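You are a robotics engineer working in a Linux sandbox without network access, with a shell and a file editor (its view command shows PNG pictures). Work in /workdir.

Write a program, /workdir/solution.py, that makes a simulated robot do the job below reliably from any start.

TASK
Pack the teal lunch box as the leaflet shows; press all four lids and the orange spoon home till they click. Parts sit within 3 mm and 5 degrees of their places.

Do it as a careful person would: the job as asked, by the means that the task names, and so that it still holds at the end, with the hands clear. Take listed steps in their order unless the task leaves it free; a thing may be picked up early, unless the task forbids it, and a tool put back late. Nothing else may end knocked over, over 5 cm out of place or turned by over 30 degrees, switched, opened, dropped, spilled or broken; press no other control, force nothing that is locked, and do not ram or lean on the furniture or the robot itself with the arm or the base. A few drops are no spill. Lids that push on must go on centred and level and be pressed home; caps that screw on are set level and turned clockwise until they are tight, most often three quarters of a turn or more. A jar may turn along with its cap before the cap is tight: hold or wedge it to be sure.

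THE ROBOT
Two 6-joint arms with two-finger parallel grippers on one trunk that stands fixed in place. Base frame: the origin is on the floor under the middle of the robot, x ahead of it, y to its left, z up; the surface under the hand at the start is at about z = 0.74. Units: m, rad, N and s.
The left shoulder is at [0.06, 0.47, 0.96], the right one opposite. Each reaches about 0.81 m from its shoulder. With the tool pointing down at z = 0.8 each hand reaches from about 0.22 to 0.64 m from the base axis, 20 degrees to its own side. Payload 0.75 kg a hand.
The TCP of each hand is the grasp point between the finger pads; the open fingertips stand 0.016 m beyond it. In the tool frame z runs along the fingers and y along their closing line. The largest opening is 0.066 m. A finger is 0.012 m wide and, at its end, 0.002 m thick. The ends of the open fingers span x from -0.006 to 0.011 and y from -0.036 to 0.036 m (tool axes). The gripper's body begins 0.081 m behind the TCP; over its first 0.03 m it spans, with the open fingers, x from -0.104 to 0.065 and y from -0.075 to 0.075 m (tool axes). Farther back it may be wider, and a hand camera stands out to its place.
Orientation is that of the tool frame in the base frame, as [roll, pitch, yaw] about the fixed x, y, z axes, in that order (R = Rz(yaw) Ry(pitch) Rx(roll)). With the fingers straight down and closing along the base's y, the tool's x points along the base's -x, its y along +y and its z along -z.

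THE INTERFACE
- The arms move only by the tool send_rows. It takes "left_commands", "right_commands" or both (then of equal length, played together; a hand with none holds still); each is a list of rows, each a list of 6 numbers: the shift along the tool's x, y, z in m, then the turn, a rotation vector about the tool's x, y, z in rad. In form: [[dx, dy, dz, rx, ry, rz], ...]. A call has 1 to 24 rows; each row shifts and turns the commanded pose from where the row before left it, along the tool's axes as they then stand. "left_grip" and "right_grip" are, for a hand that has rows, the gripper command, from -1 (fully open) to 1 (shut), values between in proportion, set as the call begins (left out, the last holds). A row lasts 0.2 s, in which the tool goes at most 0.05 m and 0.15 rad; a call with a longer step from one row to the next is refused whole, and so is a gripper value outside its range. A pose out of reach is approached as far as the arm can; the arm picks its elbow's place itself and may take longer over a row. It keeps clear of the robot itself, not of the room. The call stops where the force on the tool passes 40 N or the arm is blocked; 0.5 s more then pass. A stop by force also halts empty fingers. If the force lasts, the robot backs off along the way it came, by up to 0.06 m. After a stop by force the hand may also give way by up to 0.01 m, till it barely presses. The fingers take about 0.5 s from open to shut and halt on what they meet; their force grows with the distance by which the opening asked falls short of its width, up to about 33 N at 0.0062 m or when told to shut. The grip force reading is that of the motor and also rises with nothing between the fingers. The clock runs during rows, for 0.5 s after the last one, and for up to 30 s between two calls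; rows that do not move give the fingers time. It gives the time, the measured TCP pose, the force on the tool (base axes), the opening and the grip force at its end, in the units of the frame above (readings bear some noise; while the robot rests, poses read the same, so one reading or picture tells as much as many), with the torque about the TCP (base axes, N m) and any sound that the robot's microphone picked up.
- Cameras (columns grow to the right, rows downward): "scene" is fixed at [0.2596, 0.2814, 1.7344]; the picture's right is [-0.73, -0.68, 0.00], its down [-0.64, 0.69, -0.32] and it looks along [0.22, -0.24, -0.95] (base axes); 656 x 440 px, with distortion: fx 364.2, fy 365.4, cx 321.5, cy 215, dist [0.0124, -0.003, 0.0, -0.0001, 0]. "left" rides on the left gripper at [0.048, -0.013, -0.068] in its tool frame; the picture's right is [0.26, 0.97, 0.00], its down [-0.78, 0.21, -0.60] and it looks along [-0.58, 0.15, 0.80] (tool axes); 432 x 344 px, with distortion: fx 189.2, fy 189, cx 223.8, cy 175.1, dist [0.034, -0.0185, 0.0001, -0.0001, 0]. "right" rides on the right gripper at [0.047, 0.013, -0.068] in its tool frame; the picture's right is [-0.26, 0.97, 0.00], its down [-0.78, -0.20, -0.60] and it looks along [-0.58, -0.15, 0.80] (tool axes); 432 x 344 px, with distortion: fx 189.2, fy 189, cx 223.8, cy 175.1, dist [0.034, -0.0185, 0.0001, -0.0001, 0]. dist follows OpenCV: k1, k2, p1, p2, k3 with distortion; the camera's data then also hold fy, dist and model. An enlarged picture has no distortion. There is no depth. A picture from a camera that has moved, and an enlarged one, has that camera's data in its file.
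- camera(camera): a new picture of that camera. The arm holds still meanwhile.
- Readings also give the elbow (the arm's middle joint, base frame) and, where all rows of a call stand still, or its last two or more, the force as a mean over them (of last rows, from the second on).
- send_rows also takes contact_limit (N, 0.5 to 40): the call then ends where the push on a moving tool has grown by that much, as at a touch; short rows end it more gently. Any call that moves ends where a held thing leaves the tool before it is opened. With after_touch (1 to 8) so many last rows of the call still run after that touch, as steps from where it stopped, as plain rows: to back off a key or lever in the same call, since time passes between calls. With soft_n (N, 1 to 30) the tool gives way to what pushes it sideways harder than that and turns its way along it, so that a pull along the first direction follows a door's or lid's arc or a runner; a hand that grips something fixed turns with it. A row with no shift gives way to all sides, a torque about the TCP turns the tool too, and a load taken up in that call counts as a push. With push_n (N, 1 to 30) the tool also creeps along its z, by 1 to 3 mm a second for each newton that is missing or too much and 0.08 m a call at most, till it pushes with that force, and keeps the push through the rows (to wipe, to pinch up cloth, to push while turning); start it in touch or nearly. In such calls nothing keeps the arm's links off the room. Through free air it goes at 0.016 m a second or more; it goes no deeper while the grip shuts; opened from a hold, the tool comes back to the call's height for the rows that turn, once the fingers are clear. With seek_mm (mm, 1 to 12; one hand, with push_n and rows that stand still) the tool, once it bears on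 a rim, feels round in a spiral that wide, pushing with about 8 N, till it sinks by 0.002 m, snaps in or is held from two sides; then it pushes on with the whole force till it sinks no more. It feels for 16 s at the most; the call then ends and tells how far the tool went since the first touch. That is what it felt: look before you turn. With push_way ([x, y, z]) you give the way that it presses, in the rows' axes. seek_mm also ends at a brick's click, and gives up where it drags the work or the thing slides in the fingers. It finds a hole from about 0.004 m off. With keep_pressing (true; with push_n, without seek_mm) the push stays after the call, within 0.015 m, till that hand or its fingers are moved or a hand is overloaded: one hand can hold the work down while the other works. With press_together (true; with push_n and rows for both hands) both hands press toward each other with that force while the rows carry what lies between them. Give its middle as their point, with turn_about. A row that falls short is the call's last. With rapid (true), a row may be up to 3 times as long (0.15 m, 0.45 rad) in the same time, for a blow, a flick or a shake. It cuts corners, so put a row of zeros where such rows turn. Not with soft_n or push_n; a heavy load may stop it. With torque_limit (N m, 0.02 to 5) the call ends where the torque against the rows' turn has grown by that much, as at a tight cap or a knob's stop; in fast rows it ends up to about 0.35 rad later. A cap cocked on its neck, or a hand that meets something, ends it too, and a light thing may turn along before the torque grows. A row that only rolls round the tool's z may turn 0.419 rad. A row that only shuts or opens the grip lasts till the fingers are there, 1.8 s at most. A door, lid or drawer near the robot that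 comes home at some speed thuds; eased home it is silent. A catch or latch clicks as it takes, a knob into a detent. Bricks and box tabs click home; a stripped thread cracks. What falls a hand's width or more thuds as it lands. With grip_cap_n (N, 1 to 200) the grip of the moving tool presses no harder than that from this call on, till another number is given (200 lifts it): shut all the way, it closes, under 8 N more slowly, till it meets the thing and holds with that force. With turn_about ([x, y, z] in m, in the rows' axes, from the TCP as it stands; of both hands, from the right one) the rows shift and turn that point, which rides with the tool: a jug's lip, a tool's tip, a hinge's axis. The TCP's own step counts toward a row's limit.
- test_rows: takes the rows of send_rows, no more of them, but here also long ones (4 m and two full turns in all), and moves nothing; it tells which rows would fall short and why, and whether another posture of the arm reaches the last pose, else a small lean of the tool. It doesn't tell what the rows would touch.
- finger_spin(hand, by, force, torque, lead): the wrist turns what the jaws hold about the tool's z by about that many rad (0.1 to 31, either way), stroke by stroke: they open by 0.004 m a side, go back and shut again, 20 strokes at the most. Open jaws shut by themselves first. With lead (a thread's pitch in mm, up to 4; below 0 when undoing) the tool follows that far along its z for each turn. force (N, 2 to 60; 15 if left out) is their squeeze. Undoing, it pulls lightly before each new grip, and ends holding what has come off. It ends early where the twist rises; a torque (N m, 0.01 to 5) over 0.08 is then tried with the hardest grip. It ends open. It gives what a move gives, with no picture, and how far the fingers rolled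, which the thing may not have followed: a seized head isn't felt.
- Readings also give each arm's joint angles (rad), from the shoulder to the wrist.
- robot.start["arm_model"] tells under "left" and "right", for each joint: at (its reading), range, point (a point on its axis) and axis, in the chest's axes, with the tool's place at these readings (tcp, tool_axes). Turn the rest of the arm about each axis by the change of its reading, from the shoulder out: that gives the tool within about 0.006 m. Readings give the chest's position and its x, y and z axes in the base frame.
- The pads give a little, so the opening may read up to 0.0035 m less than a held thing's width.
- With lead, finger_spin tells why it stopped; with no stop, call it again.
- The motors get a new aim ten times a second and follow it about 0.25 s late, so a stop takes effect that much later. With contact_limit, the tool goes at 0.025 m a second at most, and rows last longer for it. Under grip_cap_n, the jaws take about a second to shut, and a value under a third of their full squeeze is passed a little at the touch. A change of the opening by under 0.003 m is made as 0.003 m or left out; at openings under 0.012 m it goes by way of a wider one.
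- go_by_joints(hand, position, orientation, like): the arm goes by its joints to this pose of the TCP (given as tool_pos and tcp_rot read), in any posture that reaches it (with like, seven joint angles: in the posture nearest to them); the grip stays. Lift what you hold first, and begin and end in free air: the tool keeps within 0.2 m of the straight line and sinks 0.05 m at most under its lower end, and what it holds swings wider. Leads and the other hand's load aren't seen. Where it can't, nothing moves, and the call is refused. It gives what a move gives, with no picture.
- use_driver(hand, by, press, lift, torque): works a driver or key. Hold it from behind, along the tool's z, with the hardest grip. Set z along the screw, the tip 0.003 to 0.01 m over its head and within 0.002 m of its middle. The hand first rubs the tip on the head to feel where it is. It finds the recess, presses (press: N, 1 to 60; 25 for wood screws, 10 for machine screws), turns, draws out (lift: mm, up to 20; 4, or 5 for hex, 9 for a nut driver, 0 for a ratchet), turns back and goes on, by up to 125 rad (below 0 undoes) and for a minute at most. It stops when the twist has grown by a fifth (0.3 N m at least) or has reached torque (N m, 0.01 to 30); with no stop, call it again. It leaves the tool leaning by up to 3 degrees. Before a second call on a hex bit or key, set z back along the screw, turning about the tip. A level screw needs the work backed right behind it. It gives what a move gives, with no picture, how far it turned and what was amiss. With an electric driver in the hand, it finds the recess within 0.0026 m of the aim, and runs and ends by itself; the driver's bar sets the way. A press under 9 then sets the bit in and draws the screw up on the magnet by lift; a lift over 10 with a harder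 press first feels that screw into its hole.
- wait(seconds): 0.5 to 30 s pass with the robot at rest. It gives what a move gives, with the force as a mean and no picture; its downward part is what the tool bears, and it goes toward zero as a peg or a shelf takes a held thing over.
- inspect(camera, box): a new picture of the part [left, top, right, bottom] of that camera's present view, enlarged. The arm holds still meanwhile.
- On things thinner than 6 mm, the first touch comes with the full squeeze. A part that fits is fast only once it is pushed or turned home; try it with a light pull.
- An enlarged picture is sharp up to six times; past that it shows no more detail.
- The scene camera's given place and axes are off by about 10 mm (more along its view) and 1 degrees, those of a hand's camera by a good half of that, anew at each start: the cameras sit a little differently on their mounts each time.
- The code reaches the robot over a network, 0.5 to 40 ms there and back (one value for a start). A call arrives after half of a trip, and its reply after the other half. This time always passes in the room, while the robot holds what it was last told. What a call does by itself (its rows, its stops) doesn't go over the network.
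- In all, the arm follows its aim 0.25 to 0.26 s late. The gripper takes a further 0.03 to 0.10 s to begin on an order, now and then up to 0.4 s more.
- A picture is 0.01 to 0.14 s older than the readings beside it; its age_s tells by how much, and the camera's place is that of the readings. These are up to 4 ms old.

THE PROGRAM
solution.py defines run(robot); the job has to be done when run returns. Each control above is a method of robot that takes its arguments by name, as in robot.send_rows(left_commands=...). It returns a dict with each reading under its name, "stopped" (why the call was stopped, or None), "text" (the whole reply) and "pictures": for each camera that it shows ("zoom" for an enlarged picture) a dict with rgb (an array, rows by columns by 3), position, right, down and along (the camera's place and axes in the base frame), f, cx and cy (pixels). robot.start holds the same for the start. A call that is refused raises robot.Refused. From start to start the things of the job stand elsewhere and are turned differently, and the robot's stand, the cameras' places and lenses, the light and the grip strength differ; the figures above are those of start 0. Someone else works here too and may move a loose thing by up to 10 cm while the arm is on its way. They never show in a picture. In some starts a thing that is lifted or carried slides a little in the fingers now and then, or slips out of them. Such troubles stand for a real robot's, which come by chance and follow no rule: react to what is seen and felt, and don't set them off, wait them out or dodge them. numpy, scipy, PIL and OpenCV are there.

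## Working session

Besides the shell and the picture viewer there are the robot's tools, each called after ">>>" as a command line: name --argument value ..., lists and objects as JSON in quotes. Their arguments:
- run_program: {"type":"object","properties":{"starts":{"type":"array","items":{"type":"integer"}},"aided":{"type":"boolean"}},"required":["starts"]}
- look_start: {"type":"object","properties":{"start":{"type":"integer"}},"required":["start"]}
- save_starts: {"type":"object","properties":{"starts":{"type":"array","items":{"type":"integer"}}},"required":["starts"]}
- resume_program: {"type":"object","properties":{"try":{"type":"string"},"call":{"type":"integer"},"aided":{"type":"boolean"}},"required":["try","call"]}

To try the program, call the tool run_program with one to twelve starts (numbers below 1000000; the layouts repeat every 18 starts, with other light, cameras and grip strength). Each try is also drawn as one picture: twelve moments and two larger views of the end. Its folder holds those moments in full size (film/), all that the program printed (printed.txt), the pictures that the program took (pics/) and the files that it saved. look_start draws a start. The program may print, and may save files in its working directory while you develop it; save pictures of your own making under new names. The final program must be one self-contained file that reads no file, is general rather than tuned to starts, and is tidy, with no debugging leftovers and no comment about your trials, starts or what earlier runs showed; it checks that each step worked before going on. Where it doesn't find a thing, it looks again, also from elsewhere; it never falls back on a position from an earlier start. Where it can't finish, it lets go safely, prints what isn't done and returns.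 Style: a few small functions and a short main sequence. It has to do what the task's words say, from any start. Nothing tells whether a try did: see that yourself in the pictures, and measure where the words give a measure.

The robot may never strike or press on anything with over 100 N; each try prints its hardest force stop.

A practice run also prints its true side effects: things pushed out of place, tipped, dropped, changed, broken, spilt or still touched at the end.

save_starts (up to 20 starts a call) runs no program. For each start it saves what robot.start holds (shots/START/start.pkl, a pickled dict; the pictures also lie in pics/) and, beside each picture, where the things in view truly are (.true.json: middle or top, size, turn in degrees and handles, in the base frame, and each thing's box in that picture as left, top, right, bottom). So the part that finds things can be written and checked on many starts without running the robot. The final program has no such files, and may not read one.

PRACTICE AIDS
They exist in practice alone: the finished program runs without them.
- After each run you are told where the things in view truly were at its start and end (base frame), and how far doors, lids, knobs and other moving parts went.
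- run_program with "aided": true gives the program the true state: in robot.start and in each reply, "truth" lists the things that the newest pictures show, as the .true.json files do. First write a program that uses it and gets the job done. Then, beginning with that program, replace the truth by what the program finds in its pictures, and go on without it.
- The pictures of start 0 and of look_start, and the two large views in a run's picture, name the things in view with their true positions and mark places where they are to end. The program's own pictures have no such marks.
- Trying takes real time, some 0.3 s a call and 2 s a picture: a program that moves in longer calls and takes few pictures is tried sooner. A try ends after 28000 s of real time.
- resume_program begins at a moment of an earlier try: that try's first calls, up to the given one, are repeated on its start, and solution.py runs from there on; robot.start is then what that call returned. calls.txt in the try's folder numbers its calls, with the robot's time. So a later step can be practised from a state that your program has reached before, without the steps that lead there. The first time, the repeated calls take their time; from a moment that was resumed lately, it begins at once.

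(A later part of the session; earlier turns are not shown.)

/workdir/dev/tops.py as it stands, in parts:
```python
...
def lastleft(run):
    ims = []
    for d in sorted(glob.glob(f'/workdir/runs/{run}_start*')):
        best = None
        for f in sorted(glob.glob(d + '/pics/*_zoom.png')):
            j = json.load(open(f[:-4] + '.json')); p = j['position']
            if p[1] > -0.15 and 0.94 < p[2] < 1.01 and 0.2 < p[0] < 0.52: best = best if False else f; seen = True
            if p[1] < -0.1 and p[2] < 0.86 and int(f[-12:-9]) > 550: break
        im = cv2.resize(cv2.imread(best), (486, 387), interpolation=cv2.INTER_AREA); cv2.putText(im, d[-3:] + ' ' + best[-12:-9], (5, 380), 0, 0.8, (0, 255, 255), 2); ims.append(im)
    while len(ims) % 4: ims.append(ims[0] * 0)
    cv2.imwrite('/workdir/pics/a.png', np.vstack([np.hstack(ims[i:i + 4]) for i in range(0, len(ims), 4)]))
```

```bash
cd /workdir && ./j2 <<'EOF'
172 375 4 -173.5 | g 450 -33 | r 380 -41 | y 312 -48 | b 427 22 | b 422 64 | i 349 33 | m 296 28 | s 350 52
173 362 53 2 | g 291 94 | r 360 98 | y 429 99 | b 309 39 | b 311 -5 | i 385 21 | m 438 23 | s 384 3
174 321 25 -90 | L 331 25 | g 364 94 | r 365 25 | y 366 -45 | b 308 78 | b 267 76 | i 290 2 | m 289 -50 | s 271 4
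175 374 94 -93 | g 422 161 | r 419 91 | y 415 21 | b 365 148 | b 323 149 | i 340 74 | m 338 21 | s 323 77
176 367 -2 -178 | g 438 -45 | r 369 -47 | y 300 -50 | b 418 11 | b 418 53 | i 343 29 | m 291 28 | s 345 47
177 395 12 -174 | g 470 -26 | r 399 -33 | y 330 -41 | b 448 28 | b 441 72 | i 370 41 | m 316 36 | s 370 60
178 349 133 -89 | g 393 205 | r 394 135 | y 397 65 | b 337 185 | b 294 185 | i 317 109 | m 317 58 | s 300 112
179 363 57 1 | g 293 100 | r 362 101 | y 433 102 | b 310 44 | b 311 2 | i 386 24 | m 438 26 | s 384 7
180 347 12 -88 | L 358 12 | g 390 82 | r 391 13 | y 393 -58 | b 335 63 | b 291 63 | i 315 -11 | m 315 -65 | s 297 -10
181 334 18 -94 | L 345 17 | g 384 85 | r 379 15 | y 374 -55 | b 327 71 | b 284 75 | i 300 -1 | m 297 -55 | s 283 1
182 345 47 -82 | g 380 122 | r 390 53 | y 399 -16 | b 326 98 | b 283 93 | i 316 21 | m 323 -32 | s 298 20
183 391 111 -79 | L 401 113 | S 360 99 | g 422 188 | r 436 119 | y 449 51 | b 370 161 | b 329 153 | i 363 83 | m 372 32 | s 346 82
EOF
./p <<'EOF'
from tops import *
lastleft('047')
import shutil; shutil.copy('/workdir/pics/a.png', '/workdir/pics/b.png')
ims = []
for d in sorted(glob.glob('/workdir/runs/047_start*')):
    f = sorted(glob.glob(d + '/film/*.png'))[-1]; im = cv2.imread(f); im = cv2.resize(im, (486, 326), interpolation=cv2.INTER_AREA); cv2.putText(im, d[-3:], (5, 320), 0, 0.8, (0, 255, 255), 2); ims.append(im)
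cv2.imwrite('/workdir/pics/c.png', np.vstack([np.hstack(ims[i:i + 4]) for i in range(0, 12, 4)]))
EOF
```

```text
172 worst 1.6 g(-0.3,0.3)=0.4 r(0.1,0.3)=0.3 y(-1.5,-0.5)=1.6 b(-0.5,-1.2)=1.3 b(-0.3,0.0)=0.3 i(0.5,0.7)=0.9 m(0.6,-0.3)=0.6 s(-1.1,-0.5)=1.2
173 worst 2.0 g(0.5,-1.5)=1.6 r(-0.4,0.0)=0.4 y(-1.4,-1.4)=2.0 b(-0.3,-1.3)=1.4 b(0.2,-1.9)=1.9 i(-0.1,-0.3)=0.3 m(-0.3,-0.1)=0.3 s(-0.3,-0.7)=0.8
174 worst 2.2 L(0.0,-0.5)=0.5 g(1.0,-2.0)=2.2 r(0.0,-1.0)=1.0 y(0.0,-0.0)=0.0 b(0.2,-2.2)=2.2 b(2.2,0.3)=2.2 i(1.0,1.5)=1.8 m(-0.2,0.5)=0.5 s(0.5,0.0)=0.5
175 worst 1.1 g(0.6,-0.6)=0.8 r(0.6,0.1)=0.6 y(0.8,-0.2)=0.8 b(-0.3,-1.0)=1.0 b(0.9,0.5)=1.1 i(-0.2,-0.4)=0.5 m(-0.4,0.4)=0.6 s(-0.9,-0.0)=0.9
176 worst 1.8 g(0.5,0.5)=0.7 r(-0.4,0.0)=0.4 y(-1.4,0.6)=1.5 b(1.8,-0.4)=1.8 b(0.3,1.1)=1.2 i(0.9,0.7)=1.1 m(-0.3,-0.1)=0.3 s(-0.2,0.3)=0.3
177 worst 1.3 g(-0.6,0.6)=0.9 r(0.7,0.2)=0.7 y(0.2,0.9)=0.9 b(-1.2,0.4)=1.3 b(1.2,-0.6)=1.3 i(-0.2,1.0)=1.1 m(0.9,0.4)=0.9 s(-0.7,-0.4)=0.7
178 worst 2.2 g(-1.2,0.2)=1.2 r(-1.2,0.0)=1.2 y(-1.2,1.8)=2.2 b(1.0,-0.3)=1.0 b(0.2,0.2)=0.3 i(1.4,0.1)=1.4 m(-0.8,-0.8)=1.1 s(-0.4,0.6)=0.7
179 worst 1.5 g(0.8,-0.8)=1.1 r(-0.2,-1.0)=1.0 y(0.8,-1.2)=1.5 b(-0.0,-1.3)=1.3 b(0.2,0.2)=0.3 i(0.4,-0.9)=1.0 m(-0.8,0.2)=0.8 s(-0.4,-0.4)=0.5
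180 worst 2.3 L(0.4,0.5)=0.6 g(1.5,0.4)=1.6 r(0.5,-1.0)=1.1 y(1.6,-1.5)=2.1 b(1.8,0.6)=1.9 b(0.3,0.1)=0.3 i(-0.1,-0.3)=0.3 m(0.6,-2.2)=2.3 s(-0.3,-0.7)=0.8
181 worst 0.8 L(0.2,0.5)=0.6 g(-0.3,0.2)=0.4 r(-0.1,0.1)=0.2 y(0.0,-0.0)=0.0 b(0.8,0.1)=0.8 b(-0.2,0.4)=0.5 i(-0.7,-0.1)=0.7 m(0.2,0.7)=0.7 s(0.0,0.3)=0.3
182 worst 1.2 g(0.6,0.1)=0.6 r(0.3,0.4)=0.5 y(-0.1,-0.3)=0.3 b(0.1,-0.9)=0.9 b(-1.0,-0.7)=1.2 i(-0.3,0.2)=0.3 m(-0.0,-0.3)=0.3 s(-0.3,-0.3)=0.4
183 worst 1.8 L(-0.1,-0.3)=0.3 S(-0.1,-0.2)=0.3 g(0.3,0.1)=0.4 r(0.7,0.7)=1.0 y(-0.0,0.5)=0.5 b(0.1,-0.3)=0.3 b(0.1,1.5)=1.5 i(0.1,-0.3)=0.4 m(-1.3,-1.2)=1.8 s(-0.6,0.3)=0.7
```

View /workdir/pics/b.png

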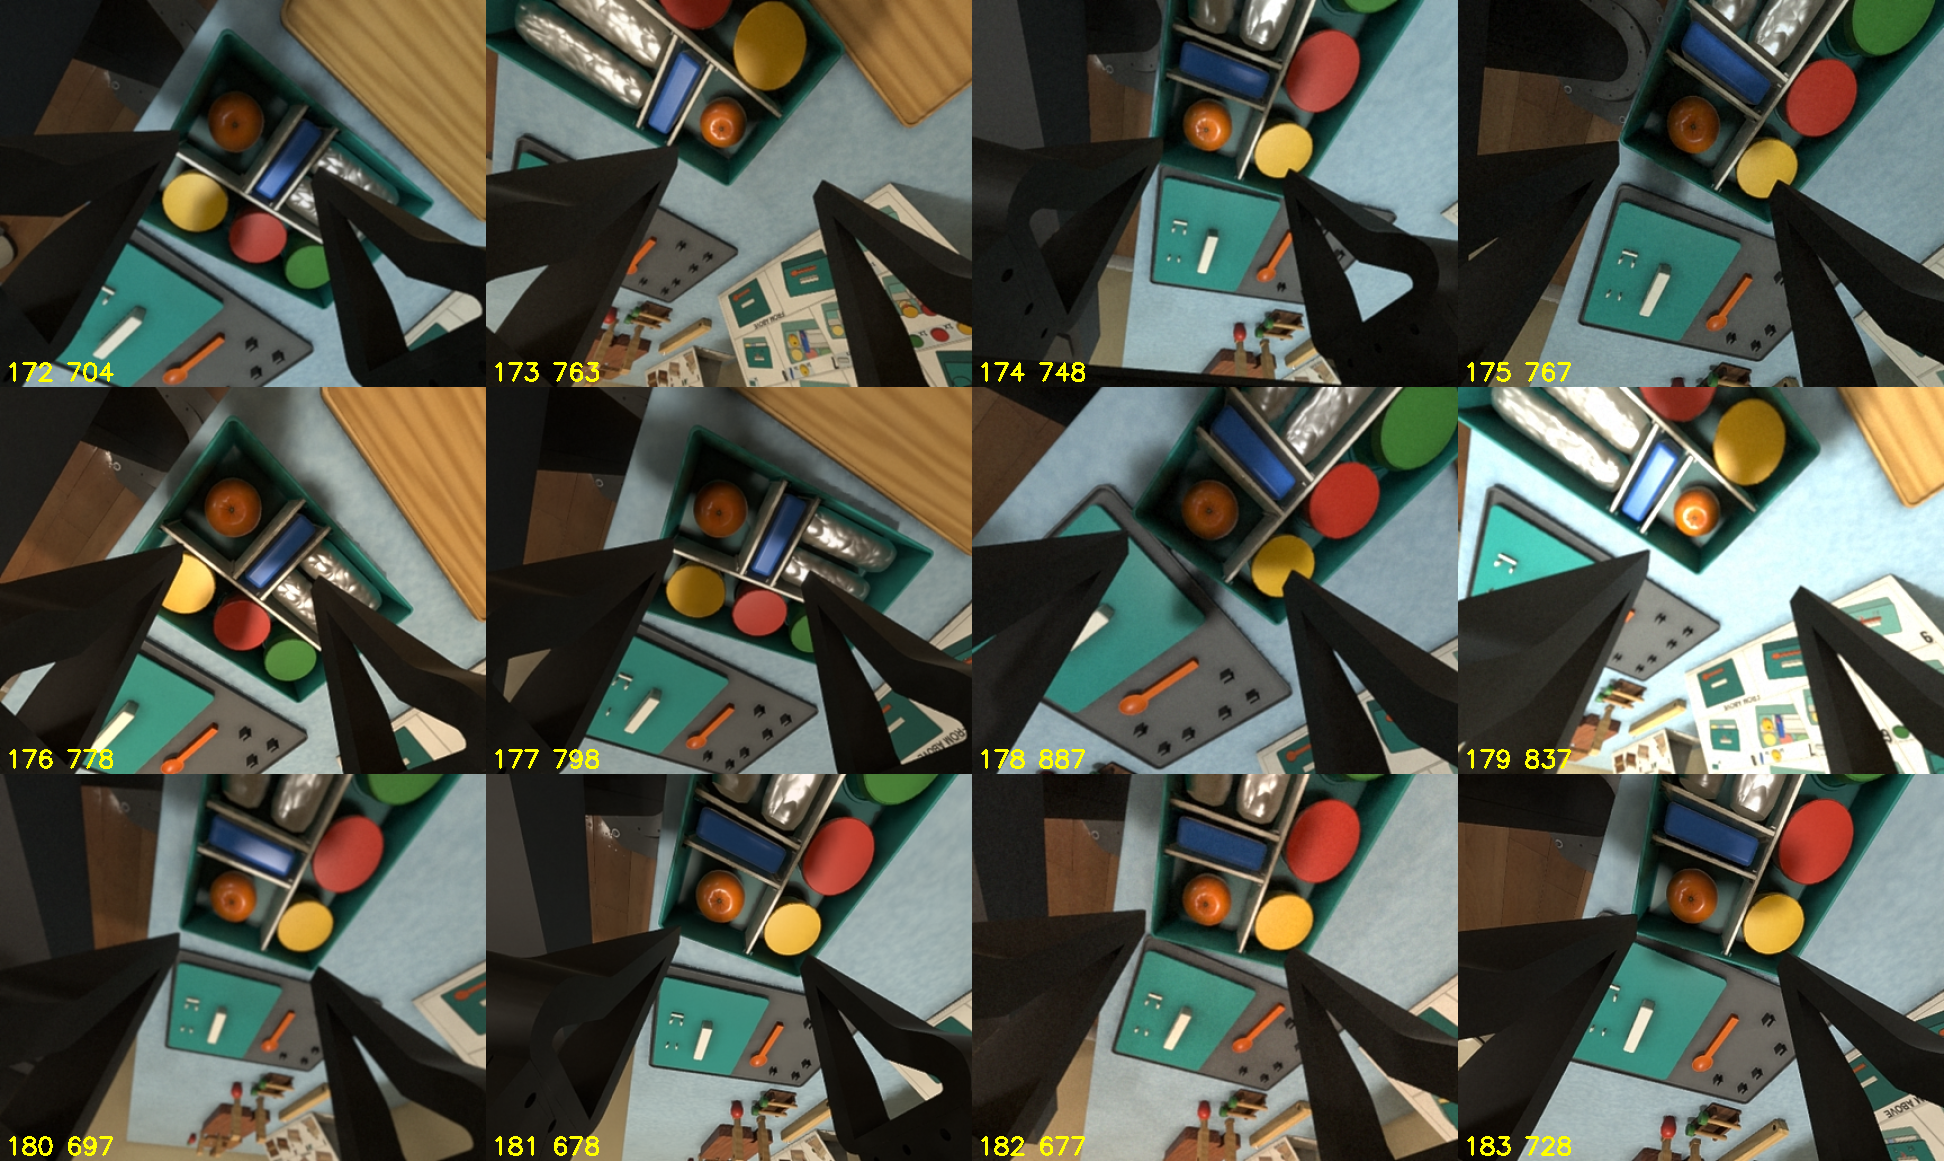

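View /workdir/pics/c.png

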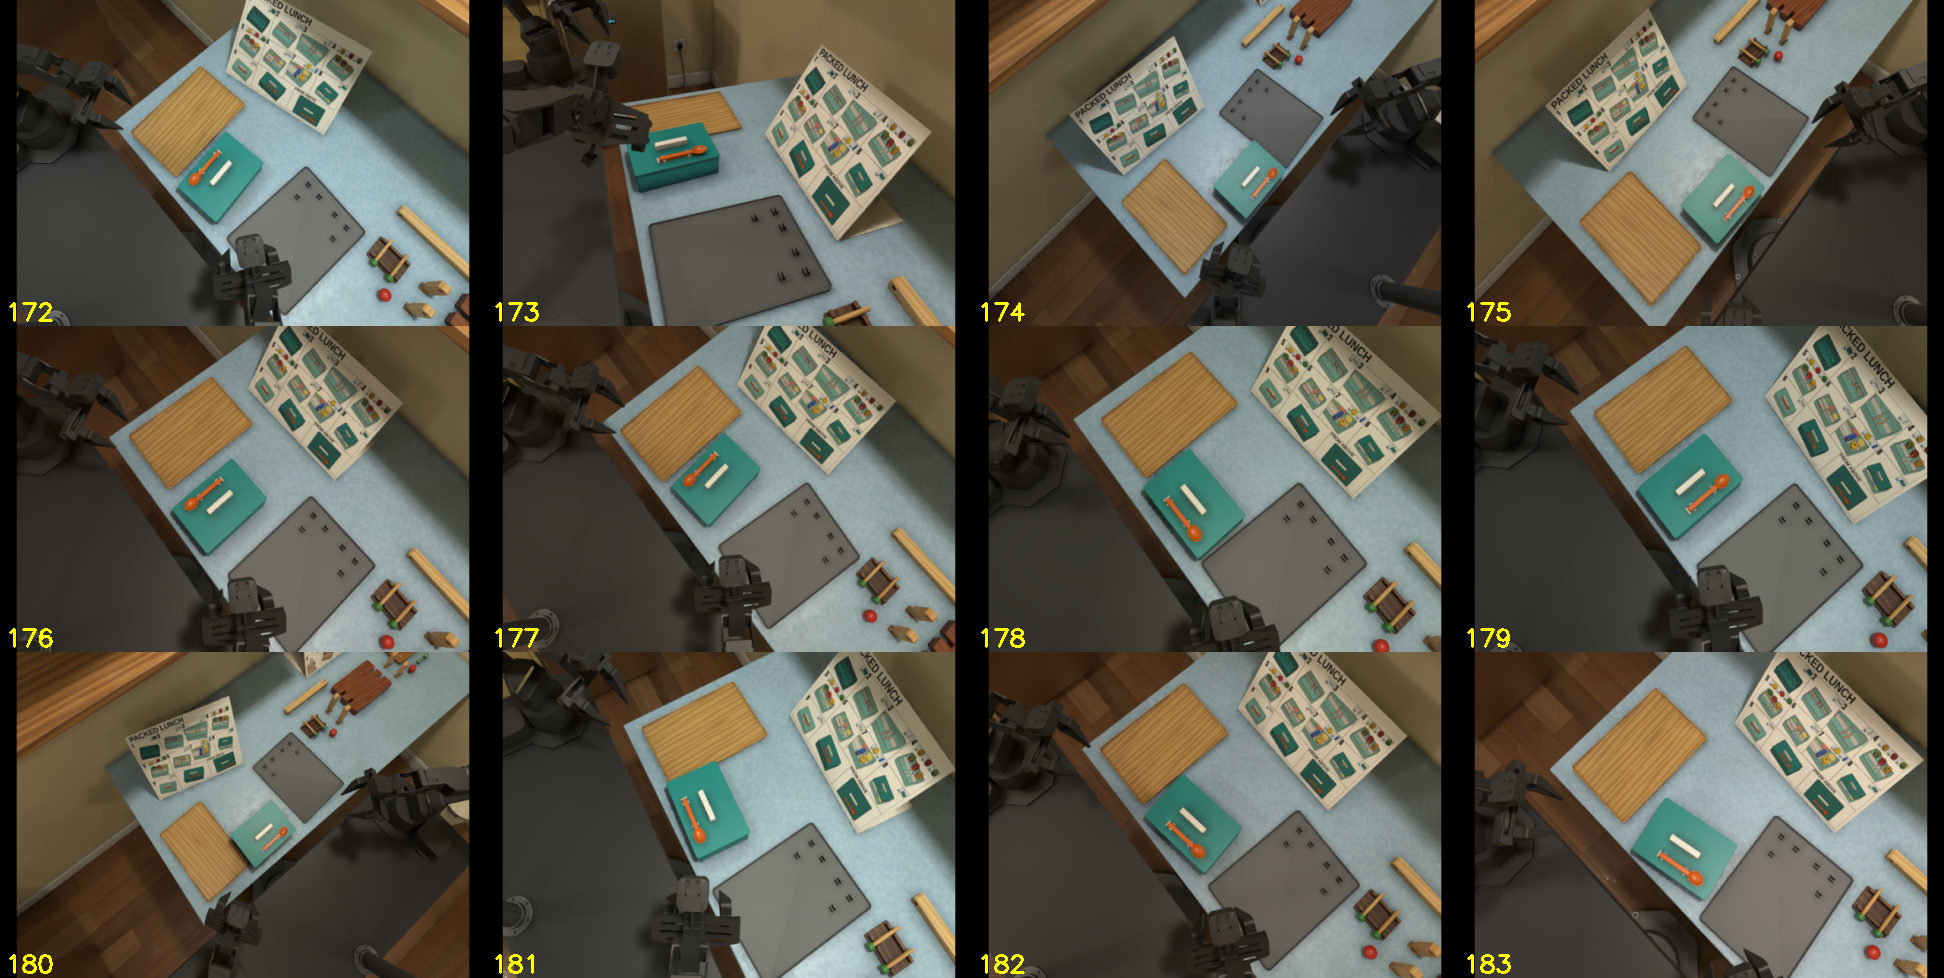

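```bash
cd /workdir && diff <(cat src_047/*.py) solution.py && echo SAME && python3 -c "import ast;ast.parse(open('solution.py').read());print('parses')" && wc -l solution.py && grep -nE "open\(|pickle|truth|imwrite|\.save\(" solution.py | head
```

```text
SAME
parses
2094 solution.py
```

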